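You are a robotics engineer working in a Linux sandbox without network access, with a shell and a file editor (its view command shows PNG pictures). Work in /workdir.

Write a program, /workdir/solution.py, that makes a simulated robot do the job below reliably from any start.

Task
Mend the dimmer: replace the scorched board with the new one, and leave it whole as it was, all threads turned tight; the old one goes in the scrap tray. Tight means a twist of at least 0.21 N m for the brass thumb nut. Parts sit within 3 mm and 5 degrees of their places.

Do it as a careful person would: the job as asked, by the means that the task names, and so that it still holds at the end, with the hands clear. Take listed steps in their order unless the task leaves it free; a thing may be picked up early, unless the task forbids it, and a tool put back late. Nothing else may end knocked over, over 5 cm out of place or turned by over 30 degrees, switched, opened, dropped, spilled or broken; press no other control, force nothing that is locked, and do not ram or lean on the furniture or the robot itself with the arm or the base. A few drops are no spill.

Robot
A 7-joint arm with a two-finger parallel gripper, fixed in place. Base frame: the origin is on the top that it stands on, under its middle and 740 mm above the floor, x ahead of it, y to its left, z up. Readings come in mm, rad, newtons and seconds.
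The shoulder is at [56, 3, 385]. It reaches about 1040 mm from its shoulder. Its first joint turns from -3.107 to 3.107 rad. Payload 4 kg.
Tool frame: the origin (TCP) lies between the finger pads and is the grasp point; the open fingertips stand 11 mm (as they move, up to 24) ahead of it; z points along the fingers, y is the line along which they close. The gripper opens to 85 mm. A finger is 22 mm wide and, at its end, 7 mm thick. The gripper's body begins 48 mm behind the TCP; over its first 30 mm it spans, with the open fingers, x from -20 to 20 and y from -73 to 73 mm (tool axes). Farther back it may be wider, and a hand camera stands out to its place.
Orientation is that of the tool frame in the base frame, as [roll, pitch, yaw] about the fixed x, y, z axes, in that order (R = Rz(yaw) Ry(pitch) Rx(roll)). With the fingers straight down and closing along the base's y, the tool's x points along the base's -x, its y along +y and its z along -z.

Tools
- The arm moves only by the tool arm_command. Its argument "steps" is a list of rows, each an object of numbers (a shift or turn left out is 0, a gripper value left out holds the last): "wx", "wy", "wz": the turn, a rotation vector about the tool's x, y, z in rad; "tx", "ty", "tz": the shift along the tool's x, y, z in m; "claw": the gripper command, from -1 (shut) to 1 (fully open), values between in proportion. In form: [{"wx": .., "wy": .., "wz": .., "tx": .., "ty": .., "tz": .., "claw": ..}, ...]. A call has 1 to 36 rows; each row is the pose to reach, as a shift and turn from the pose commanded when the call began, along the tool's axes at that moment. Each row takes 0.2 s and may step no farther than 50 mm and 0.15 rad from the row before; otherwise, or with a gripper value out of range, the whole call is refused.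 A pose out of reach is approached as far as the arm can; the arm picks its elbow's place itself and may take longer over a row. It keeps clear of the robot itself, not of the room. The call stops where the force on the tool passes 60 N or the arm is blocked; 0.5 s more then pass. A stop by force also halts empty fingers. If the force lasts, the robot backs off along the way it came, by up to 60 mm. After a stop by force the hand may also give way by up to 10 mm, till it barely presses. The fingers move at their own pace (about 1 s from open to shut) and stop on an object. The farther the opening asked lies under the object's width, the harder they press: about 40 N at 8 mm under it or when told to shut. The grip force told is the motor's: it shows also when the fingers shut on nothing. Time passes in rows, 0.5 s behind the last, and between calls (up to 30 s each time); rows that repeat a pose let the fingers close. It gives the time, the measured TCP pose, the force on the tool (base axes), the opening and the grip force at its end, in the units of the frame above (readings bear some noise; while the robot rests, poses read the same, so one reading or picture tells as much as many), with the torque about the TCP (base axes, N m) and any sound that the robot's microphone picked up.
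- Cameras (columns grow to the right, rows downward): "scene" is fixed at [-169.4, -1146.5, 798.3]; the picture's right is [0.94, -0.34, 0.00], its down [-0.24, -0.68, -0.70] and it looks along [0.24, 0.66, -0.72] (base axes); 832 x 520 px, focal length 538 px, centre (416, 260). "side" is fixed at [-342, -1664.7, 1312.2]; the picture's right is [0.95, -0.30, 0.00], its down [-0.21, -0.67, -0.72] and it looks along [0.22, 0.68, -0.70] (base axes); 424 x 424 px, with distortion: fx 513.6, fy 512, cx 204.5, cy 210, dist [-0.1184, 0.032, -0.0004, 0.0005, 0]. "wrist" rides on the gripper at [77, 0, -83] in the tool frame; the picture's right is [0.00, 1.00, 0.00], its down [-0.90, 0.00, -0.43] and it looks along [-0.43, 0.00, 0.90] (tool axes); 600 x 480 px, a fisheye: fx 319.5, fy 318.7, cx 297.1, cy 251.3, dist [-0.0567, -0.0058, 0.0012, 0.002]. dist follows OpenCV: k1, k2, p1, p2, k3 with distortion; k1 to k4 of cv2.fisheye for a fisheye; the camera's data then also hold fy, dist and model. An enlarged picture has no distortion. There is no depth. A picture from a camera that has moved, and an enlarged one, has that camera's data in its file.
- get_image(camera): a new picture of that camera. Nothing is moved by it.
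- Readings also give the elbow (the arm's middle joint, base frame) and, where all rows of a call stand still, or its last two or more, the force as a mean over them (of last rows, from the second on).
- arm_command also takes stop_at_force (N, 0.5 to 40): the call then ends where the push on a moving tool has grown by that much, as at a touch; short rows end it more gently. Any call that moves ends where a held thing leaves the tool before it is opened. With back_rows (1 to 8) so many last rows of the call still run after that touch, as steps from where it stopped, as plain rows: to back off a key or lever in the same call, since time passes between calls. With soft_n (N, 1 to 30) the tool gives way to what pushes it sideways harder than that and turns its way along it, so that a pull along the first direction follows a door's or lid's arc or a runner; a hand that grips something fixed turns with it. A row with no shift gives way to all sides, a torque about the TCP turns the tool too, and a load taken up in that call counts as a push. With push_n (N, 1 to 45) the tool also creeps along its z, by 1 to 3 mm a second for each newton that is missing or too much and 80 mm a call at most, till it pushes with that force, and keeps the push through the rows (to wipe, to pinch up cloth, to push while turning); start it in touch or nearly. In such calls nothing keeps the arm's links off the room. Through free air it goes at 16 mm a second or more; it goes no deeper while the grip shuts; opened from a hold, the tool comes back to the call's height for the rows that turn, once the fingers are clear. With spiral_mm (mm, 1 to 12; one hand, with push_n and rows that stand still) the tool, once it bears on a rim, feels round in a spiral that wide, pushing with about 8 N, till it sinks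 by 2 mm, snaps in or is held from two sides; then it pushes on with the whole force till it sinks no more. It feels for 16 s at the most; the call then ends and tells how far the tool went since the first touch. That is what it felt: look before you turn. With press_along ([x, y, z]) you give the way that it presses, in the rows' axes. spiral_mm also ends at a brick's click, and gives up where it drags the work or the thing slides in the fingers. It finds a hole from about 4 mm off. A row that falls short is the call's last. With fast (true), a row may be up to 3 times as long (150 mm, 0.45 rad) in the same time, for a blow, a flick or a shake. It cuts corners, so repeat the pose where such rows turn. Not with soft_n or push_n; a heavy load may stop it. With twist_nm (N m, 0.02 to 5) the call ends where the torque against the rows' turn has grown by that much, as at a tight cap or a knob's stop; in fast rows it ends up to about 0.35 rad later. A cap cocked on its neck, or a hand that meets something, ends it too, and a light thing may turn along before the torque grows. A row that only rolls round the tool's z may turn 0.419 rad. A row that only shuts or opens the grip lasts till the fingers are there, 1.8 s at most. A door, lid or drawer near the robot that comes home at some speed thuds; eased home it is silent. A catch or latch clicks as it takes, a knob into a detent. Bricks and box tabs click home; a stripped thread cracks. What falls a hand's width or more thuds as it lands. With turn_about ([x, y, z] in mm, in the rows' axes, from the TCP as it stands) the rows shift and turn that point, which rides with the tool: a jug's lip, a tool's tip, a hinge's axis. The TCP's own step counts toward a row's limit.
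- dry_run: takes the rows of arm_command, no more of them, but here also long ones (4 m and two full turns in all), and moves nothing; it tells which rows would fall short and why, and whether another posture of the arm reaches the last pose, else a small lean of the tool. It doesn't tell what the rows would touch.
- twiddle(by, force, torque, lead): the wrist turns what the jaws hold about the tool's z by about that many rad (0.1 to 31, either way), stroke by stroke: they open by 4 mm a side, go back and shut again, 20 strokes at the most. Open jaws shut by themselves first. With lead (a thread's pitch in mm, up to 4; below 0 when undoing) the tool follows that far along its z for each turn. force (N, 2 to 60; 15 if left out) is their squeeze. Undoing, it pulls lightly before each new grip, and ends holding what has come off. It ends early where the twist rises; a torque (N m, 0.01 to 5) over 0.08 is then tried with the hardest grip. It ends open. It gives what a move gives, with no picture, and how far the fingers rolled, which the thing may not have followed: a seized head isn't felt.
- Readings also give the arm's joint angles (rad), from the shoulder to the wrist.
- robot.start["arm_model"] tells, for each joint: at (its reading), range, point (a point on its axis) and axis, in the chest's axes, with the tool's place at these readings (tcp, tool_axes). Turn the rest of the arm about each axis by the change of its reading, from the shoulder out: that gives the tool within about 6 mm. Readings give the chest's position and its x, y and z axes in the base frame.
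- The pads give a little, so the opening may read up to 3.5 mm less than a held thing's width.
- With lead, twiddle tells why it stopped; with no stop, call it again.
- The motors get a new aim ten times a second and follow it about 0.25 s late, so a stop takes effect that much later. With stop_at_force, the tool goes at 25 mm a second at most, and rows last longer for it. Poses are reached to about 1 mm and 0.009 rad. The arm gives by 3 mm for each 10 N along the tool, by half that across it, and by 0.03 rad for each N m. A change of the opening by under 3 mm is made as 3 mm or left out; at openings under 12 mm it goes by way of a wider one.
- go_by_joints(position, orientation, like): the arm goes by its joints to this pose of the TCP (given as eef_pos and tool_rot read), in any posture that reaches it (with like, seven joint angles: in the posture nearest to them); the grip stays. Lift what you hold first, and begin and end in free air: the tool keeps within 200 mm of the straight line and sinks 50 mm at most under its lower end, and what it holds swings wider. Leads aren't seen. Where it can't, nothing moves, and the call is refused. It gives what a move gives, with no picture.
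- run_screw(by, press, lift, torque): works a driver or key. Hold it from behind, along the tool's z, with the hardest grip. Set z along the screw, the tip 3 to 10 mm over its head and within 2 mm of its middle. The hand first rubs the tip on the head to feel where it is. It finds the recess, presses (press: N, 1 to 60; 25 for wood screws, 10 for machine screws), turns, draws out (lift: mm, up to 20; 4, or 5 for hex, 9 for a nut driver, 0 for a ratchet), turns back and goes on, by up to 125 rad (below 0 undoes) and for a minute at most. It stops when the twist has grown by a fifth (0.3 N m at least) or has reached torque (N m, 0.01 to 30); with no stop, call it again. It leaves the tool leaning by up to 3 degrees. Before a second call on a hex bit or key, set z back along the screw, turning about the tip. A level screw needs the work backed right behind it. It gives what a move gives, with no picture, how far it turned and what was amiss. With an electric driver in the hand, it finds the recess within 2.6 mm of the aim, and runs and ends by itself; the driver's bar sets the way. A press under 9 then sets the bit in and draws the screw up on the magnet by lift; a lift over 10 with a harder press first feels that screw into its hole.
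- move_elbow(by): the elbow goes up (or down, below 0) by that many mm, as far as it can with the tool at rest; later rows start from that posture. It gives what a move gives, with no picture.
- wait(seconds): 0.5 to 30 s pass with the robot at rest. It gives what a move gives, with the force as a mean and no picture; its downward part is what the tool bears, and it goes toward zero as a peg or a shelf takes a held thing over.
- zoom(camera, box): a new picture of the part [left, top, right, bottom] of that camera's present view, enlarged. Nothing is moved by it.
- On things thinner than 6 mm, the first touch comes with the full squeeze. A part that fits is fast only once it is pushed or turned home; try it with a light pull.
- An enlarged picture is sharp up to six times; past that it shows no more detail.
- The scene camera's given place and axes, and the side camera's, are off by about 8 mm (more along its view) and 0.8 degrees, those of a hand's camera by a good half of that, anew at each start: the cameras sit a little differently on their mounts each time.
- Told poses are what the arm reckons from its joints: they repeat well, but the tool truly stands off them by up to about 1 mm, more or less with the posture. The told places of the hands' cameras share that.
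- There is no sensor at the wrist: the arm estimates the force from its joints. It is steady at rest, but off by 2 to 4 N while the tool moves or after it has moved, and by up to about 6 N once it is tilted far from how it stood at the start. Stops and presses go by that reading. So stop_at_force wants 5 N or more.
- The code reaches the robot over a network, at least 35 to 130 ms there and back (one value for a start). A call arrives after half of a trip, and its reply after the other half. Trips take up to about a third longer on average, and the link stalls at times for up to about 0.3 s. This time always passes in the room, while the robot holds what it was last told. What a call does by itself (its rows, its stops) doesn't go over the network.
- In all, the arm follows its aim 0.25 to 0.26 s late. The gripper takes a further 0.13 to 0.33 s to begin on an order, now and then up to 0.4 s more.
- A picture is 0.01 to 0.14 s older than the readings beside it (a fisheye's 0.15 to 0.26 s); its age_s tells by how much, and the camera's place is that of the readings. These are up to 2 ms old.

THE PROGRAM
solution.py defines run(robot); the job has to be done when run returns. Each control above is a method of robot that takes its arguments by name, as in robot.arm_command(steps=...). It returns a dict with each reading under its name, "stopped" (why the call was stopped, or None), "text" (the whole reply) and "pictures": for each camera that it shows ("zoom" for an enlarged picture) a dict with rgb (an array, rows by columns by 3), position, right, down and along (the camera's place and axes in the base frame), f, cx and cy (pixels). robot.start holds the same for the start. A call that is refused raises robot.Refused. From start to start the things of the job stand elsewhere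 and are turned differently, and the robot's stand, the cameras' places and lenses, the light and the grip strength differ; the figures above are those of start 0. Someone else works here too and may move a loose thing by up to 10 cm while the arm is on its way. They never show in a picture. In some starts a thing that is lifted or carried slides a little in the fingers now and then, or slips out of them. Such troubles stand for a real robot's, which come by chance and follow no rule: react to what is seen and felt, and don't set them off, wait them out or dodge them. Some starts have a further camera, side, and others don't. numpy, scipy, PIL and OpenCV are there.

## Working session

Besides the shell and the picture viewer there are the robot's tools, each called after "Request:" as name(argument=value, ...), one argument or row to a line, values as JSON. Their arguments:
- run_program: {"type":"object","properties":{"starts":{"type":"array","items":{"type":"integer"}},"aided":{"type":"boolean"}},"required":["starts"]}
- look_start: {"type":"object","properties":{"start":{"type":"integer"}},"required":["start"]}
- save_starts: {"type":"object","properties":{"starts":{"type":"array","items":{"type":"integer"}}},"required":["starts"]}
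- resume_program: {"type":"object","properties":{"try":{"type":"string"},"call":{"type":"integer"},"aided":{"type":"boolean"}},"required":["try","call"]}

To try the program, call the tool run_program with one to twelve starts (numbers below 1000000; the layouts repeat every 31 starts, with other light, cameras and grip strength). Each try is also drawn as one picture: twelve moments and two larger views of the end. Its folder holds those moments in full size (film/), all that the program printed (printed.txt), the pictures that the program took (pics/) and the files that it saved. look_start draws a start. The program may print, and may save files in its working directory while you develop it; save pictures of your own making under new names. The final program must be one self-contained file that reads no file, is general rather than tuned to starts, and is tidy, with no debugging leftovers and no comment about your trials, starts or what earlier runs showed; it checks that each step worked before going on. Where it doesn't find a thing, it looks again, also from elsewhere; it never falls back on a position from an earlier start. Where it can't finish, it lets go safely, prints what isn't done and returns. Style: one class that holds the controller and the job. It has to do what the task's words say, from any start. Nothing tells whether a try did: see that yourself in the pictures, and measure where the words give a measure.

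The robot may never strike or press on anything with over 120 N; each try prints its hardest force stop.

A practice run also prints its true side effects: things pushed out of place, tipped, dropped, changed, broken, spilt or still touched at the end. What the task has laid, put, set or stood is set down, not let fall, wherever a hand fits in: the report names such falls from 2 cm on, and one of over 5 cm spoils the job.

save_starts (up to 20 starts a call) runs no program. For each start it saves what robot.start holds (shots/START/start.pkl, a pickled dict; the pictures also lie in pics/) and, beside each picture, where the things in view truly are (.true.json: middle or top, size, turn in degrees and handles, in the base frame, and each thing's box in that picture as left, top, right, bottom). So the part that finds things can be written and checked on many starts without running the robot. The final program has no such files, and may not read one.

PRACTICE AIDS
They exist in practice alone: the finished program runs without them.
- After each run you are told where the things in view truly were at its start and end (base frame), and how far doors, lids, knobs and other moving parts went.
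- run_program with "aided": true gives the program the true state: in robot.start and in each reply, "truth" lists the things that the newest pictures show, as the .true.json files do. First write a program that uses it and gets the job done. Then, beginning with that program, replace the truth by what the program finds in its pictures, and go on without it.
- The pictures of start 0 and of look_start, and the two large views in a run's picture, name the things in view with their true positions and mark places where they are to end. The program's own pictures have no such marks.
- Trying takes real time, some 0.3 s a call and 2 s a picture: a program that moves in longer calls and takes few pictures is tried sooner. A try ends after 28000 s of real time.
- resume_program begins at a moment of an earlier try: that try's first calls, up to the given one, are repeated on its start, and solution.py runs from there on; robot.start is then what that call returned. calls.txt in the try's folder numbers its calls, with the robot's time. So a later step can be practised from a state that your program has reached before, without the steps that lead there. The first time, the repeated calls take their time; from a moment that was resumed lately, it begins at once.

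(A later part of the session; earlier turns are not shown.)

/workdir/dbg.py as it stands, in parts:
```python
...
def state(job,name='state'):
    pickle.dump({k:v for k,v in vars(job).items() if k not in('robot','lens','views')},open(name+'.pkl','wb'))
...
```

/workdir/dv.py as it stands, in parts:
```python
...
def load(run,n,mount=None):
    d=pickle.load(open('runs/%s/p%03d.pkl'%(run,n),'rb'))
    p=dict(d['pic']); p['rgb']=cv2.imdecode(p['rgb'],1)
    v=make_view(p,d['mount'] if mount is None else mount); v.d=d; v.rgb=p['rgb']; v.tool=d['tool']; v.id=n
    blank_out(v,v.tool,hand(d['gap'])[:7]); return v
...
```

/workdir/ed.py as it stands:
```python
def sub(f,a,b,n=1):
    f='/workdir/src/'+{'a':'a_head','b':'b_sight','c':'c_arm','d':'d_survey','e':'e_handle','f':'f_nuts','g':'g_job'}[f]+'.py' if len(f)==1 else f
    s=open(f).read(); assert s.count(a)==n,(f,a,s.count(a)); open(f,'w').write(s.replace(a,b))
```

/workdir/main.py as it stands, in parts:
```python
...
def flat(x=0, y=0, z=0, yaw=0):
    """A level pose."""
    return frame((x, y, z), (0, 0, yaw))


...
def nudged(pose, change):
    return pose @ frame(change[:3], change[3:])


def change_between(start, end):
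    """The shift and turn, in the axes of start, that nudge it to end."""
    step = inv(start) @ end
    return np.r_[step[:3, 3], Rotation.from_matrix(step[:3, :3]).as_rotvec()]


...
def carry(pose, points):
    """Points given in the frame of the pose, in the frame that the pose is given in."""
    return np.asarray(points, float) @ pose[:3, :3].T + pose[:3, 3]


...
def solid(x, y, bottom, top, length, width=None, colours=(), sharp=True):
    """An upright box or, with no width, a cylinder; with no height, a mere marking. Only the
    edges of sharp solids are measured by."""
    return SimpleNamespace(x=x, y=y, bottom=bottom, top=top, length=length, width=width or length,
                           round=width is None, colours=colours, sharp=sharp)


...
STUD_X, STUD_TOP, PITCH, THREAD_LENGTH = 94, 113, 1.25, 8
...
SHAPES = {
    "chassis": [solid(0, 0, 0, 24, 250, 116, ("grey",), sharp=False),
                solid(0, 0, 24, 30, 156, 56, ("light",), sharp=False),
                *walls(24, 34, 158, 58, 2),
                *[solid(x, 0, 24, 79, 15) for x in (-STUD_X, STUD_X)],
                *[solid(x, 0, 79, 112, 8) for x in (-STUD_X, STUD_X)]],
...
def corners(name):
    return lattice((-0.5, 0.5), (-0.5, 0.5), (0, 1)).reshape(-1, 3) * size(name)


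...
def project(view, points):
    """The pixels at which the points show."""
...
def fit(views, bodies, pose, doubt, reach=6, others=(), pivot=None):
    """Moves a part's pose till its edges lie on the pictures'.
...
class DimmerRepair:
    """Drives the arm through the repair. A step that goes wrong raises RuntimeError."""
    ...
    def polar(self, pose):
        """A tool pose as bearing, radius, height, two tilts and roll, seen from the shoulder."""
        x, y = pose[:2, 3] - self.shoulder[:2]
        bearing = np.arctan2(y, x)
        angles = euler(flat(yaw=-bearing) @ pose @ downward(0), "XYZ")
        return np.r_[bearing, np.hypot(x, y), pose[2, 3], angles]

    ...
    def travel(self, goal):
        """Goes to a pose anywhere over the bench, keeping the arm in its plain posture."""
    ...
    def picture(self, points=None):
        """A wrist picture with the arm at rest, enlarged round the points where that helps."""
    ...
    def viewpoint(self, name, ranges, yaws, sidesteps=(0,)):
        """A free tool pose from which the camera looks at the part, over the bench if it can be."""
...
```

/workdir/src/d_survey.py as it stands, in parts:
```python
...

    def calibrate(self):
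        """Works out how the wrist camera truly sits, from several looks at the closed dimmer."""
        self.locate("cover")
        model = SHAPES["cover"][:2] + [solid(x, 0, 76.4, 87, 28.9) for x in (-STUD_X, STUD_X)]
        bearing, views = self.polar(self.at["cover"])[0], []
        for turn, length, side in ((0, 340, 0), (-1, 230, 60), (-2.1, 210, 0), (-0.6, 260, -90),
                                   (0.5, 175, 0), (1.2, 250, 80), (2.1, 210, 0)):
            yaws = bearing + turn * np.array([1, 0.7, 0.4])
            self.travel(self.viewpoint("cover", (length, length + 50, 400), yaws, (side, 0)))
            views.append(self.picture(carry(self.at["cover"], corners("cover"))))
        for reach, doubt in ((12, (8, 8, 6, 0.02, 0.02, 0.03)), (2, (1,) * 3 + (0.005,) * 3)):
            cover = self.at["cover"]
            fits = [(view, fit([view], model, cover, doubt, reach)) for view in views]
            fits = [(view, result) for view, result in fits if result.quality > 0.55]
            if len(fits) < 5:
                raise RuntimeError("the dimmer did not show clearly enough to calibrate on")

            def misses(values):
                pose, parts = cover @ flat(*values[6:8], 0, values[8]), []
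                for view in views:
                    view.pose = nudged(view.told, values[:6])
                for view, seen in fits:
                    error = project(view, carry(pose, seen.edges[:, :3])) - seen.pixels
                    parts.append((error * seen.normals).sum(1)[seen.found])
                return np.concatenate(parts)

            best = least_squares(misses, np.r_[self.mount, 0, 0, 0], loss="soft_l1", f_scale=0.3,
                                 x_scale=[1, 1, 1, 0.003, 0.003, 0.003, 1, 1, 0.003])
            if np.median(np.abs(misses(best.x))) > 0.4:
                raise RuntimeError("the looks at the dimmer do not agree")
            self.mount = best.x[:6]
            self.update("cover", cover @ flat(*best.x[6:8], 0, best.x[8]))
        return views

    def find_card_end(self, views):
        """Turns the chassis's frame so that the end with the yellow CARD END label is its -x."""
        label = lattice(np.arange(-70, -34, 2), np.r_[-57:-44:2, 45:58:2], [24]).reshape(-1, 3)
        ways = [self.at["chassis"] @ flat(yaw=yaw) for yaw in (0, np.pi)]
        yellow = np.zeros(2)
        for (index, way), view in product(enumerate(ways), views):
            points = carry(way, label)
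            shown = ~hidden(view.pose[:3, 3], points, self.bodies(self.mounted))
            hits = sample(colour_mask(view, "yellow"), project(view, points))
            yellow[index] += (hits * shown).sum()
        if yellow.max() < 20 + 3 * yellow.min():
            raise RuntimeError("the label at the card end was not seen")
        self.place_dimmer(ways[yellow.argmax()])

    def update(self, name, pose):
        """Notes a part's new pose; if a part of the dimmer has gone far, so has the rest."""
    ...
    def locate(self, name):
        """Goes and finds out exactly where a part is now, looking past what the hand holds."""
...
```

```bash
cd /workdir && cat src/*.py > old043.py && python - <<'E'
from ed import sub
s=open('src/d_survey.py').read()
a=s.index('    def calibrate(self):'); b=s.index('    def find_card_end')
sub('d',s[a:b],'''    def calibrate(self):
        """Works out how the wrist camera truly sits, from several looks at the closed dimmer. The
        looks that can be fitted at once bring the others within reach."""
        self.locate("cover")
        bearing, views = self.polar(self.at["cover"])[0], []
        for turn, length, side in ((0, 340, 0), (-1, 230, 60), (-2.1, 210, 0), (-0.6, 260, -90),
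                                   (0.5, 175, 0), (1.2, 250, 80), (2.1, 210, 0)):
            yaws = bearing + turn * np.array([1, 0.7, 0.4])
            self.travel(self.viewpoint("cover", (length, length + 50, 400), yaws, (side, 0)))
            views.append(self.picture(carry(self.at["cover"], corners("cover"))))
        for reach, needed in ((12, 1), (12, 2), (8, 3), (2, 5)):
            misfit = self.adjust_mount(views, reach, needed)
        if misfit > 0.4:
            raise RuntimeError("the looks at the dimmer do not agree")
        return views

    def adjust_mount(self, views, reach, needed):
        """Finds the mount and the cover's pose that suit the views best; returns the misfit."""
        model = SHAPES["cover"][:2] + [solid(x, 0, 76.4, 87, 28.9) for x in (-STUD_X, STUD_X)]
        cover, doubt = self.at["cover"], reach * np.array([0.6, 0.6, 0.5, 0.002, 0.002, 0.0025])
        fits = [(view, fit([view], model, cover, doubt, reach)) for view in views]
        least = max(0.55, 0.75 * max(seen.quality for _, seen in fits))
        fits = [(view, seen) for view, seen in fits if seen.quality > least]
        if len(fits) < needed:
            raise RuntimeError("the dimmer did not show clearly enough to calibrate on")
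        scales = np.array([1, 1, 1, 0.003, 0.003, 0.003, 1, 1, 0.003])

        def misses(values):
            pose, parts = cover @ flat(*values[6:8], 0, values[8]), [0.05 * (values / scales)[:6]]
            for view in views:
                view.pose = nudged(view.told, values[:6])
            for view, seen in fits:
                error = project(view, carry(pose, seen.edges[:, :3])) - seen.pixels
                parts.append((error * seen.normals).sum(1)[seen.found])
            return np.concatenate(parts)

        best = least_squares(misses, np.r_[self.mount, 0, 0, 0], x_scale=scales, loss="soft_l1",
                             f_scale=0.3).x
        self.mount = best[:6]
        self.update("cover", cover @ flat(*best[6:8], 0, best[8]))
        return np.median(np.abs(misses(best)))

''')
E
sh build.sh; cat > t_c.py <<'E'
import re,sys,time,glob,pickle,numpy as np,main as M
from dv import load
np.set_printoptions(suppress=True,precision=1,linewidth=200)
rng=np.random.default_rng(int(sys.argv[1])); EXTRA=float(sys.argv[2])
for run in sorted(glob.glob('runs/039*')+glob.glob('runs/04[0-3]*'))[int(sys.argv[1])::2]:
    run=run[5:]; L=open(f'runs/{run}/log.txt').read()
    ids=[int(x) for x in re.findall(r'fit p(\d+) \? ',L)[:7]]
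    S=pickle.load(open(f'runs/{run}/state.pkl','rb')); d=pickle.load(open(f'runs/{run}/p%03d.pkl'%ids[0],'rb'))
    j=M.DimmerRepair.__new__(M.DimmerRepair); vars(j).update(S); j.at=dict(d['at']); j.mounted=d['mounted']; j.mount=np.zeros(6); j.held=None
    V=[load(run,i) for i in ids]; e=rng.normal(size=6)*EXTRA*np.array([4,4,4,.007,.007,.007])
    for v in V: v.told=M.nudged(v.told,e); v.pose=v.told
    # the first, uncalibrated look is biased like a view of its own
    if EXTRA:
        v0=load(run,ids[0]-1); c=j.at['cover']; sh=M.nudged(v0.told,e)@np.linalg.inv(v0.told); p=M.carry(sh,M.carry(c,(0,0,71)))-M.carry(c,(0,0,71)); j.at['cover']=M.flat(*p[:2])@c
    t=time.time(); n=[]; f0=M.fit
    def f1(*a,**k): r=f0(*a,**k); n.append(r.quality); return r
    M.fit=f1
    try:
        for reach,needed in ((12,1),(12,2),(8,3),(2,5)): mf=j.adjust_mount(V,reach,needed)
        dm=M.change_between(M.nudged(np.eye(4),S['mount']),M.nudged(M.nudged(np.eye(4),e),j.mount))
        out='misfit %.2f diff %.2f %.2f'%(mf,np.linalg.norm(dm[:3]),1000*np.linalg.norm(dm[3:]))
    except RuntimeError as x: out='FAIL'
    M.fit=f0; n=np.array(n).reshape(-1,7)
    print(run,'|m| %.0f'%np.linalg.norm(S['mount'][:3]-e[:3]),out,[int((r>max(.55,.75*r.max())).sum()) for r in n],'minq %.2f'%n[-1].min(),'%.0fs'%(time.time()-t),flush=True)
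E
(python t_c.py 0 0 > /tmp/a.txt & python t_c.py 1 0 > /tmp/b.txt; wait); sort /tmp/a.txt /tmp/b.txt | cut -c4- | paste - - | cut -c1-170
```

```text
_start17 |m| 6 misfit 0.15 diff 0.01 0.05 [7, 7, 7, 7] minq 0.82 10s	_start24 |m| 12 misfit 0.17 diff 0.01 0.01 [7, 7, 7, 7] minq 0.88 10s
_start28 |m| 5 misfit 0.15 diff 0.32 2.42 [7, 7, 7, 6] minq 0.71 8s	_start62 |m| 6 misfit 0.16 diff 0.01 0.05 [7, 7, 7, 7] minq 0.84 9s
_start63 |m| 2 misfit 0.16 diff 0.01 0.05 [7, 7, 7, 7] minq 0.80 10s	_start64 |m| 3 misfit 0.13 diff 0.01 0.04 [6, 6, 7, 7] minq 0.74 9s
_start65 |m| 3 misfit 0.17 diff 0.01 0.04 [7, 7, 7, 7] minq 0.87 10s	_start66 |m| 12 misfit 0.16 diff 0.02 0.06 [7, 7, 7, 7] minq 0.86 8s
_start67 |m| 10 misfit 0.11 diff 0.00 0.07 [7, 7, 7, 7] minq 0.74 10s	_start68 |m| 3 misfit 0.14 diff 0.01 0.04 [7, 7, 7, 7] minq 0.89 9s
_start69 |m| 8 misfit 0.17 diff 0.01 0.03 [7, 7, 7, 7] minq 0.86 10s	_start70 |m| 8 misfit 0.18 diff 0.01 0.04 [7, 7, 7, 7] minq 0.78 9s
_start71 |m| 6 misfit 0.15 diff 0.01 0.03 [7, 7, 7, 7] minq 0.87 9s	_start72 |m| 6 misfit 0.13 diff 0.02 0.08 [6, 7, 7, 7] minq 0.87 10s
_start73 |m| 7 misfit 0.14 diff 0.01 0.04 [7, 7, 7, 7] minq 0.81 11s	_start74 |m| 5 misfit 0.16 diff 0.01 0.03 [7, 7, 7, 7] minq 0.82 10s
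_start75 |m| 5 misfit 0.19 diff 0.01 0.03 [7, 7, 7, 7] minq 0.90 10s	_start76 |m| 7 misfit 0.14 diff 0.01 0.03 [7, 7, 7, 7] minq 0.89 9s
_start77 |m| 5 misfit 0.16 diff 0.01 0.05 [7, 7, 7, 7] minq 0.90 8s	_start78 |m| 10 misfit 0.14 diff 0.02 0.05 [7, 7, 7, 7] minq 0.89 8s
_start79 |m| 5 misfit 0.20 diff 0.01 0.04 [7, 7, 7, 7] minq 0.80 9s	_start80 |m| 3 misfit 0.16 diff 0.01 0.07 [7, 7, 7, 7] minq 0.73 9s
_start81 |m| 4 misfit 0.18 diff 0.01 0.03 [7, 7, 7, 7] minq 0.90 9s	_start82 |m| 6 misfit 0.13 diff 0.01 0.03 [7, 7, 7, 7] minq 0.89 9s
_start83 |m| 7 misfit 0.18 diff 0.02 0.07 [6, 7, 7, 7] minq 0.91 9s	_start84 |m| 5 misfit 0.13 diff 0.01 0.07 [7, 7, 7, 7] minq 0.76 9s
_start85 |m| 10 misfit 0.13 diff 0.01 0.03 [5, 7, 7, 7] minq 0.79 11s	_start80 |m| 3 misfit 0.15 diff 0.48 1.52 [7, 7, 7, 6] minq 0.71 10s
_start86 |m| 5 misfit 0.22 diff 0.01 0.09 [7, 7, 7, 7] minq 0.80 9s	_start87 |m| 10 misfit 0.14 diff 0.01 0.05 [7, 7, 7, 7] minq 0.86 7s
_start88 |m| 7 misfit 0.14 diff 0.01 0.02 [7, 7, 7, 7] minq 0.82 8s	_start89 |m| 6 misfit 0.15 diff 0.02 0.07 [6, 7, 7, 7] minq 0.80 8s
_start90 |m| 14 misfit 0.15 diff 0.01 0.04 [6, 7, 7, 7] minq 0.84 9s	_start91 |m| 3 misfit 0.16 diff 0.00 0.02 [7, 7, 7, 7] minq 0.86 7s
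_start92 |m| 4 misfit 0.16 diff 0.01 0.07 [7, 7, 7, 7] minq 0.77 10s	_start93 |m| 5 misfit 0.13 diff 0.12 0.48 [7, 7, 7, 7] minq 0.85 9s
_start94 |m| 4 misfit 0.15 diff 0.01 0.03 [7, 7, 7, 7] minq 0.80 10s	_start95 |m| 9 misfit 0.13 diff 0.01 0.04 [6, 7, 7, 7] minq 0.85 9s
_start96 |m| 6 misfit 0.14 diff 0.01 0.03 [7, 7, 7, 7] minq 0.88 9s	_start100 |m| 7 misfit 0.13 diff 0.21 0.69 [7, 7, 7, 6] minq 0.71 10s
_start101 |m| 6 misfit 0.14 diff 0.00 0.01 [7, 7, 7, 7] minq 0.80 9s	_start102 |m| 6 misfit 0.15 diff 0.00 0.02 [7, 7, 7, 7] minq 0.79 9s
_start103 |m| 12 misfit 0.14 diff 0.01 0.03 [4, 7, 7, 7] minq 0.79 9s	_start104 |m| 4 misfit 0.14 diff 0.01 0.03 [7, 7, 7, 7] minq 0.80 10s
_start105 |m| 15 misfit 0.12 diff 0.13 0.73 [5, 6, 6, 6] minq 0.70 10s	_start106 |m| 4 misfit 0.16 diff 0.01 0.04 [7, 7, 7, 7] minq 0.89 8s
_start107 |m| 10 misfit 0.12 diff 0.35 3.38 [4, 7, 7, 7] minq 0.88 12s	_start108 |m| 7 misfit 0.17 diff 0.01 0.05 [7, 7, 7, 7] minq 0.89 10s
_start97 |m| 5 misfit 0.16 diff 0.02 0.06 [7, 7, 7, 7] minq 0.90 6s	_start98 |m| 5 misfit 0.14 diff 0.01 0.06 [7, 7, 7, 7] minq 0.88 10s
_start99 |m| 2 misfit 0.15 diff 0.01 0.04 [7, 7, 7, 7] minq 0.78 6s	
```

```bash
cd /workdir && ls && wc -l main.py && cat src/*.py | grep -n "def calibrate" && awk 'length>100' main.py | head
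```

```text
__pycache__
build.sh
c1.py
c2.py
chs.py
d1.py
dbg.py
dev.py
devsol.py
dims.py
dims2.py
drops.py
dv.py
ed.py
flip.py
grid.py
kin.py
lay.py
lf.sh
lg.py
lib.py
main.py
mont.py
offjob.py
offplan.py
old039.py
old041.py
old043.py
p1.py
p2.py
pics
qdist.py
qs.py
runs
shots
solution.py
src
src_v023
src_v031
src_v039
start0
summ.py
t1.py
t2.py
t3.py
t4.py
t_c.py
t_eq.py
t_f.py
t_f2.py
t_g.py
t_hub.py
t_m.py
t_n.py
t_p.py
t_q.py
t_r.py
t_slips.py
t_spot.py
t_w.py
truths.py
tune.py
v
vis.py
x1.py
x2.py
1643 main.py
1030:    def calibrate(self):
```

```bash
cd /workdir && sed -n 1,560p main.py
```

```text
"""Mends the dimmer: swaps its scorched board for the new one and closes it again.

Lengths are in mm and angles in rad. A pose is a 4 x 4 matrix, in the base frame unless told
otherwise. Every part is modelled as a few upright solids; the same model serves to find it by
its colours, to measure it by its edges and to keep the hand clear of it.
"""

from contextlib import suppress
from functools import lru_cache, partial
from itertools import groupby, product
from types import SimpleNamespace

import cv2
import numpy as np
from numpy.linalg import inv, norm
from scipy.optimize import least_squares
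from scipy.spatial.transform import Rotation


# ---------------------------------------------------------------------------------- geometry

TWELFTHS = np.arange(12) * np.pi / 6


def frame(shift=(0, 0, 0), turn=(0, 0, 0)):
    """The pose with that shift and that turn, given as a rotation vector."""
    pose = np.eye(4)
    pose[:3, :3] = Rotation.from_rotvec(turn).as_matrix()
    pose[:3, 3] = shift
    return pose


def flat(x=0, y=0, z=0, yaw=0):
    """A level pose."""
    return frame((x, y, z), (0, 0, yaw))


def downward(yaw, lean=0):
    """The tool with its fingers down, its camera toward yaw and its fingertips leant that way."""
    return flat(yaw=yaw) @ frame(turn=(np.pi, 0, 0)) @ frame(turn=(0, lean, 0))


def rolled(degrees, y=0, z=0):
    return frame((0, y, z), (np.radians(degrees), 0, 0))


def raised(pose, height):
    return flat(z=height) @ pose


def nudged(pose, change):
    return pose @ frame(change[:3], change[3:])


def change_between(start, end):
    """The shift and turn, in the axes of start, that nudge it to end."""
    step = inv(start) @ end
    return np.r_[step[:3, 3], Rotation.from_matrix(step[:3, :3]).as_rotvec()]


def euler(pose, axes):
    return Rotation.from_matrix(pose[:3, :3]).as_euler(axes)


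def distance(one, other):
    return norm(one[:3, 3] - other[:3, 3])


def heading(pose):
    return np.arctan2(pose[1, 0], pose[0, 0])


def tilt(pose):
    return np.arccos(np.clip(pose[2, 2], -1, 1))


def slant(tool):
    """How far the fingers are from pointing straight down."""
    return np.pi - tilt(tool)


def spun_level(pose):
    """The pose turned about its own z till its x is level."""
    return pose @ flat(yaw=np.arctan2(-pose[2, 0], pose[2, 1]))


def backed(tool, length):
    """The tool drawn back that far, as nearly upward as the plane of its finger pads allows."""
    way = np.array([0, 0, 1]) - tool[:3, 1] * tool[2, 1]
    return flat(*length * way / norm(way)) @ tool


def wrap(angle):
    return (angle + np.pi) % (2 * np.pi) - np.pi


def carry(pose, points):
    """Points given in the frame of the pose, in the frame that the pose is given in."""
    return np.asarray(points, float) @ pose[:3, :3].T + pose[:3, 3]


def lattice(*axes):
    """The grid of all points with their coordinates out of the axes."""
    return np.stack(np.meshgrid(*axes, indexing="ij"), -1)


def solid(x, y, bottom, top, length, width=None, colours=(), sharp=True):
    """An upright box or, with no width, a cylinder; with no height, a mere marking. Only the
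    edges of sharp solids are measured by."""
    return SimpleNamespace(x=x, y=y, bottom=bottom, top=top, length=length, width=width or length,
                           round=width is None, colours=colours, sharp=sharp)


def walls(bottom, top, length, width, thickness, **options):
    x, y = (length - thickness) / 2, (width - thickness) / 2
    return [*[solid(side * x, 0, bottom, top, thickness, width, **options) for side in (-1, 1)],
            *[solid(0, side * y, bottom, top, length, thickness, **options) for side in (-1, 1)]]


def outline(body, z, spacing, grow=0):
    """Points round a solid at the height z, each followed by its tangent."""
    half = np.array([body.length, body.width]) / 2 + grow
    if body.round:
        angles = np.linspace(0, 2 * np.pi, max(12, int(6.3 * half[0] / spacing)), endpoint=False)
        outward = np.c_[np.cos(angles), np.sin(angles)]
        points, along = outward * half, outward[:, ::-1] * (-1, 1)
    else:
        corners = half * np.array([(1, -1), (1, 1), (-1, 1), (-1, -1), (1, -1)])
        points, along = np.empty((0, 2)), np.empty((0, 2))
        for start, side in zip(corners, np.diff(corners, axis=0)):
            count = int(norm(side) / spacing)
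            shares = (np.arange(count) + 1)[:, None] / (count + 1)
            points = np.r_[points, start + shares * side]
            along = np.r_[along, np.tile(side / norm(side), (count, 1))]
    level = np.zeros(len(points))
    return np.c_[points + (body.x, body.y), level + z, along, level]


def rims(body, spacing, grow=0, stretch=0):
    """Points round a solid's bottom and top, moved outward by grow and apart by stretch."""
    ends = body.bottom - stretch, body.top + stretch
    return np.vstack([outline(body, z, spacing, grow)[:, :3] for z in ends])


def covers(body, points, grow=0):
    """Which points lie within the solid's footprint."""
    offset = np.abs(points[..., :2] - (body.x, body.y))
    if body.round:
        return norm(offset, axis=-1) <= body.length / 2 + grow
    return (offset <= np.array([body.length, body.width]) / 2 + grow + 1e-6).all(-1)


def filling(body, spacing, heights, grow=0):
    """Points all over the solid's footprint at the given heights."""
    axes = [middle + np.linspace(-0.5, 0.5, int(size / spacing) + 2) * max(size + 2 * grow, 0)
            for middle, size in ((body.x, body.length), (body.y, body.width))]
    points = lattice(*axes, heights).reshape(-1, 3)
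    points = points[covers(body, points, max(grow, -body.width / 2 + 0.1))]
    return np.r_[points, outline(body, heights[0], spacing, grow)[:, :3]] if body.round else points


def hidden(eye, points, bodies):
    """Which points are out of the eye's sight behind the bodies, given as (pose, solid)."""
    result = np.zeros(len(points), bool)
    for pose, body in bodies:
        angles = TWELFTHS if body.round else TWELFTHS[::3]
        faces = np.r_[np.c_[np.cos(angles), np.sin(angles), 0 * angles], [(0, 0, 1), (0, 0, -1)]]
        half = np.array([body.length, body.width, body.top - body.bottom]) / 2
        extent = np.abs(faces) @ half
        if body.round:
            extent[:-2] = 0.96 * half[0]
        into = inv(pose @ flat(body.x, body.y, body.bottom + half[2]))
        near = carry(into, points) @ faces.T - extent + 0.15
        far = carry(into, eye) @ faces.T - extent + 0.15
        crossing = near / (near - far + 1e-12)
        enter = np.where(near > far, crossing, 0).max(1)
        leave = np.where(near < far, crossing, 1).min(1)
        result |= (enter < leave) & (half[2] > 0)
    return result


# ------------------------------------------------------------------------------------- models

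STUD_X, STUD_TOP, PITCH, THREAD_LENGTH = 94, 113, 1.25, 8
TWIST = 0.27  # N m; a nut counts as tight from 0.21
NUTS = ("first nut", "second nut")
BOARDS = ("old board", "new board")

NUT = [solid(0, 0, 5.4, 16, 28.9, colours=("yellow", "not mat")), solid(0, 0, 16, 16, 8.6),
       solid(0, 0, 0, 5.4, 18, sharp=False), solid(0, 0, 0, 0, 18), solid(0, 0, 0, 0, 10)]
BOARD = [solid(0, 0, 0, 2, 150.4, 50.2, ("green",)), solid(-72.3, 0, 2, 47.5, 1.6, 50, ("green",)),
         solid(0, 0, 4.7, 21.8, 22.3, 18.3, ("yellow",)), solid(0, 0, 2, 23, 10, 24.3),
         solid(66.4, 0, 2, 14.2, 9.3, 26.4, ("light",)), solid(-41.9, 3, 22.8, 22.8, 10.5),
         *[solid(43.3, y, 18.5, 18.5, 8) for y in (-6, 6)]]
SHAPES = {
    "chassis": [solid(0, 0, 0, 24, 250, 116, ("grey",), sharp=False),
                solid(0, 0, 24, 30, 156, 56, ("light",), sharp=False),
                *walls(24, 34, 158, 58, 2),
                *[solid(x, 0, 24, 79, 15) for x in (-STUD_X, STUD_X)],
                *[solid(x, 0, 79, 112, 8) for x in (-STUD_X, STUD_X)]],
    "stud": [solid(0, 0, 0, 17, 8), solid(0, 0, 18, 18, 6.5)],
    "cover": [solid(0, 0, 0, 71, 230, 86, ("light",)),
              solid(0, 0, 71, 95, 80, 18, ("black",), sharp=False),
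              *[solid(x, 0, 71, 71, 10.5) for x in (-STUD_X, STUD_X)]],
    "bar": [solid(0, 0, 0, 11.8, 210.3, 24, ("orange",)),
            *[solid(x, 0, 11.8, 11.8, 9.8) for x in (-STUD_X, STUD_X)]],
    "bench": [],
    "tray": [solid(0, 0, 0, 4, 208, 108, sharp=False), *walls(0, 24, 209, 109, 6, sharp=False),
             solid(0, 0, 25, 25, 209, 109, ("red",)), solid(0, 0, 25, 25, 204.5, 104.5)],
    **dict.fromkeys(NUTS, NUT), **dict.fromkeys(BOARDS, BOARD),
}

# Ranges of log(blue / red), of green against both and of brightness, all measured from the mat's.
COLOURS = {
    "mat": ((-0.14, 0.16), (-0.06, 0.06), (-1.2, 0.6)),
    "grey": ((-0.7, -0.33), (-0.12, 0.07), (-9, 9)),
    "light": ((-0.7, -0.33), (-0.12, 0.07), (-0.1, 9)),
    "black": ((-0.75, -0.25), (-0.15, 0.1), (-9, -0.65)),
    "green": ((-0.95, 0.1), (0.1, 9), (-9, 9)),
    "yellow": ((-9, -0.9), (0.13, 9), (-9, 9)),
    "orange": ((-9, -1.0), (-0.25, 0.16), (-9, 9)),
    "red": ((-9, -0.9), (-9, -0.25), (-9, 9)),
}

# Where each part sits on the chassis, and how far above that it first meets what guides it.
SEATS = {"cover": flat(z=24), "bar": flat(z=79), **dict.fromkeys(BOARDS, flat(z=30)),
         NUTS[0]: flat(-STUD_X, 0, 95), NUTS[1]: flat(STUD_X, 0, 95)}
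ENTRY = {"cover": 20, "bar": 34, **dict.fromkeys(BOARDS, 4), **dict.fromkeys(NUTS, 10)}

# How each part may be gripped: the fingertips' place and yaw, the width there, and a cost.
GRIPS = {
    "cover": [(flat(0, 0, 76.5, yaw), 18, 0) for yaw in (0, np.pi)],
    "bar": [(flat(0, 0, 3, yaw), 24, 0) for yaw in (0, np.pi)],
    **dict.fromkeys(NUTS, [(flat(0, 0, 3, yaw), 29.5, 0) for yaw in TWELFTHS]),
    **dict.fromkeys(BOARDS, [(flat(0, 0, 8.5, yaw), 24.2, 0) for yaw in (0, np.pi)]
                    + [(flat(0, y, 8.5, yaw), 22.3, 0.5 + abs(y) / 4)
                       for y in (0, -9, 9) for yaw in (-np.pi / 2, np.pi / 2)]),
}

# More grips for a part that lies on its side or on its back: the fingertips' frame and the width.
SIDE_GRIPS = {
    "cover": [(rolled(-90 * side, 23 * side, 35.5), 71) for side in (-1, 1)],
    "bar": [(rolled(-90 * side, 3 * side, 5.9), 11.8) for side in (-1, 1)],
    **dict.fromkeys(BOARDS, [(rolled(-90 * side, 2 * side, 11.5), 23) for side in (-1, 1)]),
    **dict.fromkeys(NUTS, [(rolled(-90 * side, -7 * side, 10.7) @ flat(yaw=np.pi / 2), 29.5)
                           for side in (-1, 1)]
                    + [(rolled(180, 0, 14) @ flat(yaw=yaw), 29.5) for yaw in TWELFTHS[:6]]),
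}

# How many degrees from upright a fallen part may be let go: it topples or is turned on from there.
RELEASES = {"cover": (0, 32, 90), "bar": (0, 56, 90), **dict.fromkeys(BOARDS, (0, 50, 90)),
            **dict.fromkeys(NUTS, (0, 28, 104, 180))}

# The robot: its stand's plate, foot and mast; the camera and the wrist in the tool frame; its
# links, and how near to the shoulder and how far from it the wrist may go.
STAND = [solid(15, 43, 0, 101, 210, 346), solid(60, 0, 0, 300, 100), solid(-40, 165, 0, 900, 64)]
CAMERA, WRIST = np.array([77, 0, -82.5]), np.array([0, 0, -309.5])
UPPER_ARM, FOREARM, WRIST_RANGE = 421, 314, np.array([254, 724])

# How much wider than a part the fingers open, how high over it they wait, and the room to lift it.
SPREAD, HOVER, LIFT = 20, 55, 120

# The maps of the bench, and the middles of their cells taken three by three.
CELL, MAP_SPAN = 2, 1020
COARSE = lattice(*[np.arange(3 - MAP_SPAN, MAP_SPAN, 3 * CELL)] * 2, [0])[:, :, 0]
BLOCK = np.ones((3, 3), np.uint8)

# How far a pose may be off, in each shift and turn, when it is fitted to a picture.
LEVEL = (8, 8, 0.01, 1e-5, 1e-5, 0.1)
ON_THREAD = (3, 3, 4, 1e-5, 1e-5, 1e-5)
FREE = (6, 6, 6, 0.2, 0.2, 0.2)
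IN_HAND = (4, 0.5, 4, 0.01, 0.1, 0.01)


def hand(gap):
    """The hand's solids in the tool frame: the seven that its camera can see come first."""
    tip = np.interp(gap, (30, 45, 65, 85), (23.5, 21.6, 17.5, 11))
    link = min(40, 73.5 - gap / 2)
    return [*[solid(0, side * (gap / 2 + 5), -5, tip, 22, 10) for side in (-1, 1)],
            *[solid(0, side * (gap / 2 + 10), -40, tip - 26, 28, 19) for side in (-1, 1)],
            *[solid(0, side * (gap + link) / 2, -90, tip - 52, 38, link) for side in (-1, 1)],
            solid(0, 0, -100, -58, 40, 84), solid(0, 0, -90, -48, 38, 146),
            solid(0, 0, -300, -85, 84), solid(-40, 0, -120, -83, 24, 40),
            solid(69, 0, -125, -80, 62, 28), solid(84, 0, -80, -66, 32, 28),
            solid(56, 0, -162, -140, 44, 94), solid(0, 0, -360, -265, 140)]


def skin(bodies, grow=0):
    """Points all over the solids' surfaces."""
    points = []
    for body in bodies:
        ends = body.bottom - grow, body.top + grow
        points.append(filling(body, 8, ends, grow))
        points += [outline(body, z, 8, grow)[:, :3] for z in np.arange(*ends, 16)]
    return np.vstack(points)


@lru_cache
def hand_skin(gap):
    """Points all over the hand, in the tool frame, with a margin round all but the fingertips."""
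    return np.r_[skin(hand(gap)[:2]), skin(hand(gap)[2:], 4)]


def touches(name, points):
    """Whether any of the points, given in the part's frame, is in the part or close beside it."""
    heights = points[:, 2]
    return any(covers(body, points[(body.bottom < heights) & (heights < body.top + 1)], 3).any()
               for body in SHAPES[name] if body.top > body.bottom)


def makeshift_grips(name):
    """Grips for a part that lies on its side or hard by something else, each with the spread."""
    grips = GRIPS[name] + [(tips @ flat(yaw=yaw), width, 0)
                           for tips, width in SIDE_GRIPS[name] for yaw in (0, np.pi)]
    shifts = (0, -45, 45, -80, 80) if name == "bar" else (0,)
    return [(flat(x) @ tips, width, cost + abs(x) / 30 + (SPREAD - spread) / 6, spread)
            for (tips, width, cost), x, spread in product(grips, shifts, (SPREAD, 8))]


@lru_cache
def grasps(name, makeshift=False):
    """The ways to hold a part, each with the tool's pose in the part's frame and, for a nut, the
    spin that brings the line of the fingers onto its x axis."""
    grips = makeshift_grips(name) if makeshift else [(*grip, SPREAD) for grip in GRIPS[name]]
    leans, result = np.radians(np.arange(-56 if makeshift else -42, 43, 7)), []
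    for (tips, width, cost, spread), lean in product(grips, leans):
        pads = tips @ flat(z=7 * np.cos(lean) + 11 * abs(np.sin(lean)))
        pose, opening = pads @ downward(0, lean) @ flat(z=-16.5), min(width + spread, 85)
        if not touches(name, carry(pose, hand_skin(opening))):
            spin = np.arctan2(-tips[1, 1], tips[0, 1]) if name in NUTS else 0
            result.append(SimpleNamespace(
                pose=pose, width=width, opening=opening, yaw=heading(tips), spin=spin,
                cost=cost + 4 * abs(lean), makeshift=makeshift))
    return sorted(result, key=lambda grasp: grasp.cost)


@lru_cache
def lying(name, degrees):
    """The pose of a part that is rolled out of the upright, over the origin and touching down."""
    attitude = rolled(degrees)
    points = carry(attitude, np.vstack([rims(body, 4) for body in SHAPES[name]]))
    return flat(*-(points.min(0) + points.max(0))[:2] / 2, -points[:, 2].min()) @ attitude


def size(name):
    """A part's length, width and height."""
    return np.max([(body.length, body.width, body.top) for body in SHAPES[name]], axis=0)


def core(name):
    """The middle of a part's main solid."""
    return np.array([0, 0, SHAPES[name][0].bottom + SHAPES[name][0].top]) / 2


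def corners(name):
    return lattice((-0.5, 0.5), (-0.5, 0.5), (0, 1)).reshape(-1, 3) * size(name)


def mismatch(name, pose, goal):
    """How far the part's farthest corner is from where it would be at the goal."""
    points = [(0, 0, 0)] if name in NUTS else corners(name)
    return norm(carry(pose, points) - carry(goal, points), axis=1).max()


def cells(points):
    """The index of the map cells under the points."""
    index = np.clip((points[..., :2] + MAP_SPAN) / CELL, 0, 2 * MAP_SPAN / CELL - 1).astype(int)
    return index[..., 0], index[..., 1]


def stamp(heights, bodies, grow):
    """Raises a height map to the tops of the bodies, given as (pose, solid)."""
    for pose, body in (item for item in bodies if item[1].top > item[1].bottom):
        points = carry(pose, rims(body, 2, grow, 0))
        hull = cv2.convexHull(np.stack(cells(points)[::-1], -1).astype(np.int32))
        left, top, width, height = cv2.boundingRect(hull)
        patch = np.zeros((height, width), np.float32)
        cv2.fillConvexPoly(patch, hull - (left, top), points[:, 2].max())
        window = heights[top:top + height, left:left + width]
        np.maximum(window, patch, out=window)
    return heights


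def widened(image, length):
    """The map with its high places grown outward by that length."""
    across = 2 * int(length / CELL) + 1
    return cv2.dilate(image, np.ones((across, across), np.uint8))


def inland(mask):
    """How far each cell lies inside the mask."""
    return CELL * cv2.distanceTransform(mask.astype(np.uint8), cv2.DIST_L2, 5)


# ----------------------------------------------------------------------------------- pictures

def make_view(picture, mount=np.zeros(6)):
    """A picture with its camera's pose; mount is how the camera truly sits against the told one."""
    axes = np.c_[picture["right"], picture["down"], picture["along"]]
    told = frame(picture["position"], Rotation.from_matrix(axes).as_rotvec())
    image = cv2.GaussianBlur(picture["rgb"].astype(np.float32), (0, 0), 0.9)
    return SimpleNamespace(
        told=told, pose=nudged(told, mount), image=image, masks={},
        usable=np.ones(image.shape[:2], np.uint8),
        focal=np.array([picture["f"], picture.get("fy") or picture["f"]]),
        centre=np.array([picture["cx"], picture["cy"]]) - 0.5,
        fisheye=picture["dist"] if picture.get("model") == "fisheye" else None)


def project(view, points):
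    """The pixels at which the points show."""
    local = (points - view.pose[:3, 3]) @ view.pose[:3, :3]
    slope = local[..., :2] / np.maximum(local[..., 2:], 1e-3)
    if view.fisheye is not None:
        radius = norm(slope, axis=-1, keepdims=True) + 1e-9
        angle = np.arctan(radius)
        slope = slope / radius * angle * np.polyval([*view.fisheye[::-1], 1], angle ** 2)
    return np.clip(slope * view.focal + view.centre, -5000, 5000)


def sample(image, pixels, mode=cv2.INTER_NEAREST):
    """The image's values at the pixels, zero outside it."""
    count = pixels.size // 2
    spots = np.resize(pixels.astype(np.float32), (count // 256 + 1, 256, 2))
    values = cv2.remap(image, spots, None, mode).reshape(-1, *image.shape[2:])
    return values[:count].reshape(pixels.shape[:-1] + image.shape[2:])


def blank_out(view, pose, bodies):
    """Marks as unusable what the solids at that pose cover, and a fisheye's black corners."""
    for body in bodies:
        pixels = project(view, carry(pose, filling(body, 10, (body.bottom, body.top), 1)))
        cv2.fillConvexPoly(view.usable, cv2.convexHull(pixels.astype(np.int32)), 0)
    if view.fisheye is not None:
        pixels = lattice(*map(np.arange, view.usable.shape))[..., ::-1]
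        view.usable[norm((pixels - view.centre) / view.focal, axis=-1) > 0.95] = 0
    view.masks = {}


def colour_mask(view, colour):
    """Which usable pixels have that colour. The blue mat serves as the colour chart."""
    if not view.masks:
        red, green, blue = np.log(view.image + 6).transpose(2, 0, 1)
        tones = np.dstack([blue - red, green - (red + blue) / 2, (red + green + blue) / 3])
        lit = tones[(view.usable > 0) & (tones[..., 2] > 3.3)]
        counts, blues, greens = np.histogram2d(*lit.T[:2], (30, 16), ((0.1, 1), (-0.1, 0.22)))
        votes = cv2.GaussianBlur(counts, (0, 0), 1) * blues[1:, None] ** 3
        row, column = np.unravel_index(votes.argmax(), votes.shape)
        peak = np.array([blues[row] + 0.015, greens[column] + 0.01])
        mat = lit[(np.abs(lit[:, :2] - peak) < (0.08, 0.04)).all(1)]
        tones -= np.median(mat, 0) if len(mat) > 500 else (0.5, 0.05, 4.6)
        for name, ranges in COLOURS.items():
            view.masks[name] = (cv2.inRange(tones, *zip(*ranges)) > 0) * view.usable
        view.masks["not mat"] = view.usable - view.masks["mat"]
    return view.masks[colour]


def probes(bodies):
    """Where each colour of the bodies shows from above (weight > 0) and just ends (weight < 0)."""
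    result = []
    for pose, body in bodies:
        for colour in body.colours if body.length > 4 else ():
            spacing = max(5, (body.length + body.width) / 12)
            inset = min(4, body.width / 8)
            inside = carry(pose, outline(body, body.top, spacing, -inset)[:, :3])
            inside = inside[~hidden(carry(pose, (0, 0, 1e5)), inside, bodies)]
            around = carry(pose, outline(body, body.top, spacing, inset + 2)[:, :3])
            if len(inside) > 3:
                weight = np.sqrt(body.length + body.width)
                result += [(point, colour, weight / len(inside)) for point in inside]
                result += [(point, colour, -weight / len(around)) for point in around]
    return result


def search(views, bodies, near, span, yaws, shunned=()):
    """The level pose within span of near at which the bodies' colours match the views best.

    Returns it with its score, which is 1 for a perfect match. Places within 20 mm of a shunned
    pose are left out, and of two equal matches the nearer one wins.
    """
    tests, step = probes(bodies), 3 if span < 300 else 5
    border = int(max(norm(point[:2]) for point, _, _ in tests) / step) + 2
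    half = int(span / step) + border
    axis = np.arange(-half, half + 1) * step
    ground = lattice(axis, axis, [0])[:, :, 0] + near[:3, 3]
    overhead = [(1 + (norm((ground - view.pose[:3, 3])[..., :2], axis=-1) / 150) ** 2) ** -2
                for view in views]
    maps = {}
    for height, colour in {(round(point[2]), colour) for point, colour, _ in tests}:
        votes, looks = 3e-6, 1e-5
        for view, weight in zip(views, overhead):
            pixels = project(view, ground + (0, 0, height))
            votes = votes + weight * sample(colour_mask(view, colour), pixels)
            looks = looks + weight * sample(view.usable, pixels)
        maps[height, colour] = cv2.GaussianBlur((votes / looks).astype(np.float32), (0, 0), 0.6)
    places = ground[border:-border, border:-border]
    cost = 0.04 * norm(places - near[:3, 3], axis=-1) / span
    for pose in shunned:
        cost[norm(places[..., :2] - pose[:2, 3], axis=-1) < 20] = 9
    total = sum(max(weight, 0) for _, _, weight in tests)
    count, best = len(places), (None, -9)
    for yaw in yaws:
        score = -cost.astype(np.float32)
        shifts = np.round(carry(flat(yaw=yaw), [test[0] for test in tests]) / step).astype(int)
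        for (point, colour, weight), (row, column, _) in zip(tests, shifts + border):
            patch = maps[round(point[2]), colour][row:row + count, column:column + count]
            score += np.float32(weight / total) * patch
        if score.max() > best[1]:
            best = flat(*places[np.unravel_index(score.argmax(), score.shape)], yaw), score.max()
    return best


def facets(body):
    """Points all over a solid, taken as a box, and their outward normals scaled by their areas."""
    half = np.array([body.length, body.width, body.top - body.bottom]) / 2
    half[:2] *= 0.89 if body.round else 1
    counts = np.clip(np.sqrt(half), 2, 9).astype(int)
    points, normals = [], []
    for axis, side in product(range(3), (-1, 1)):
        axes = [(np.arange(count) + 0.5) * 2 / count - 1 for count in counts]
        axes[axis] = [side]
        face = lattice(*axes).reshape(-1, 3)
        points += list(face * half + (body.x, body.y, body.bottom + half[2]))
        normals += [side * np.eye(3)[axis] * half.prod() / half[axis] / len(face)] * len(face)
    return np.array(points), np.array(normals)


def swarm(score, places, body):
    """Breeds guesses at the pose of a solid that lies near one of the places in any attitude;
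    returns the pose, about the solid's middle, that scores best."""
    random = np.random.default_rng(0)
    places = random.choice(places, 4000)
    turns = Rotation.from_euler("xyz", random.uniform(-1, 1, places.shape) * (np.pi, 0.4, np.pi))
    sizes = np.array([body.length, body.width, body.width])
    strides = np.r_[np.sqrt(sizes), 12 / sizes[[1, 0, 0]]]
    for scatter in np.geomspace(1, 0.1, 14):
        parents = np.tile(np.argsort(-score(places, turns))[:60], 15)
        steps = scatter * strides * random.normal(size=(len(parents), 6))
        steps[:60] = 0
        places = places[parents] + turns[parents].apply(steps[:, :3])
        turns = turns[parents] * Rotation.from_rotvec(steps[:, 3:])
    return frame(places[0], turns[0].as_rotvec())


def visible_edges(view, bodies, pose, others):
    """The points and tangents, in the part's frame, of those edges that the view can show."""
    eye = view.pose[:3, 3]
    edges = []
    for body in bodies:
        if not body.sharp:
            continue
        spacing = 2.5 if body.length < 100 else 4
        edges += [outline(body, z, spacing) for z in {body.top, body.bottom}]
        if body.round:
            toward = carry(inv(pose), eye)[:2] - (body.x, body.y)
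            spread = np.arccos(min(1, body.length / 2 / norm(toward)))
            for angle in np.arctan2(toward[1], toward[0]) + np.array([-spread, spread]):
                x, y, _ = carry(flat(body.x, body.y, 0, angle), (body.length / 2, 0, 0))
                heights = np.arange(body.bottom + 2, body.top - 1, 2)
                if norm(toward) > 0.2 * norm(eye - pose[:3, 3]):
```

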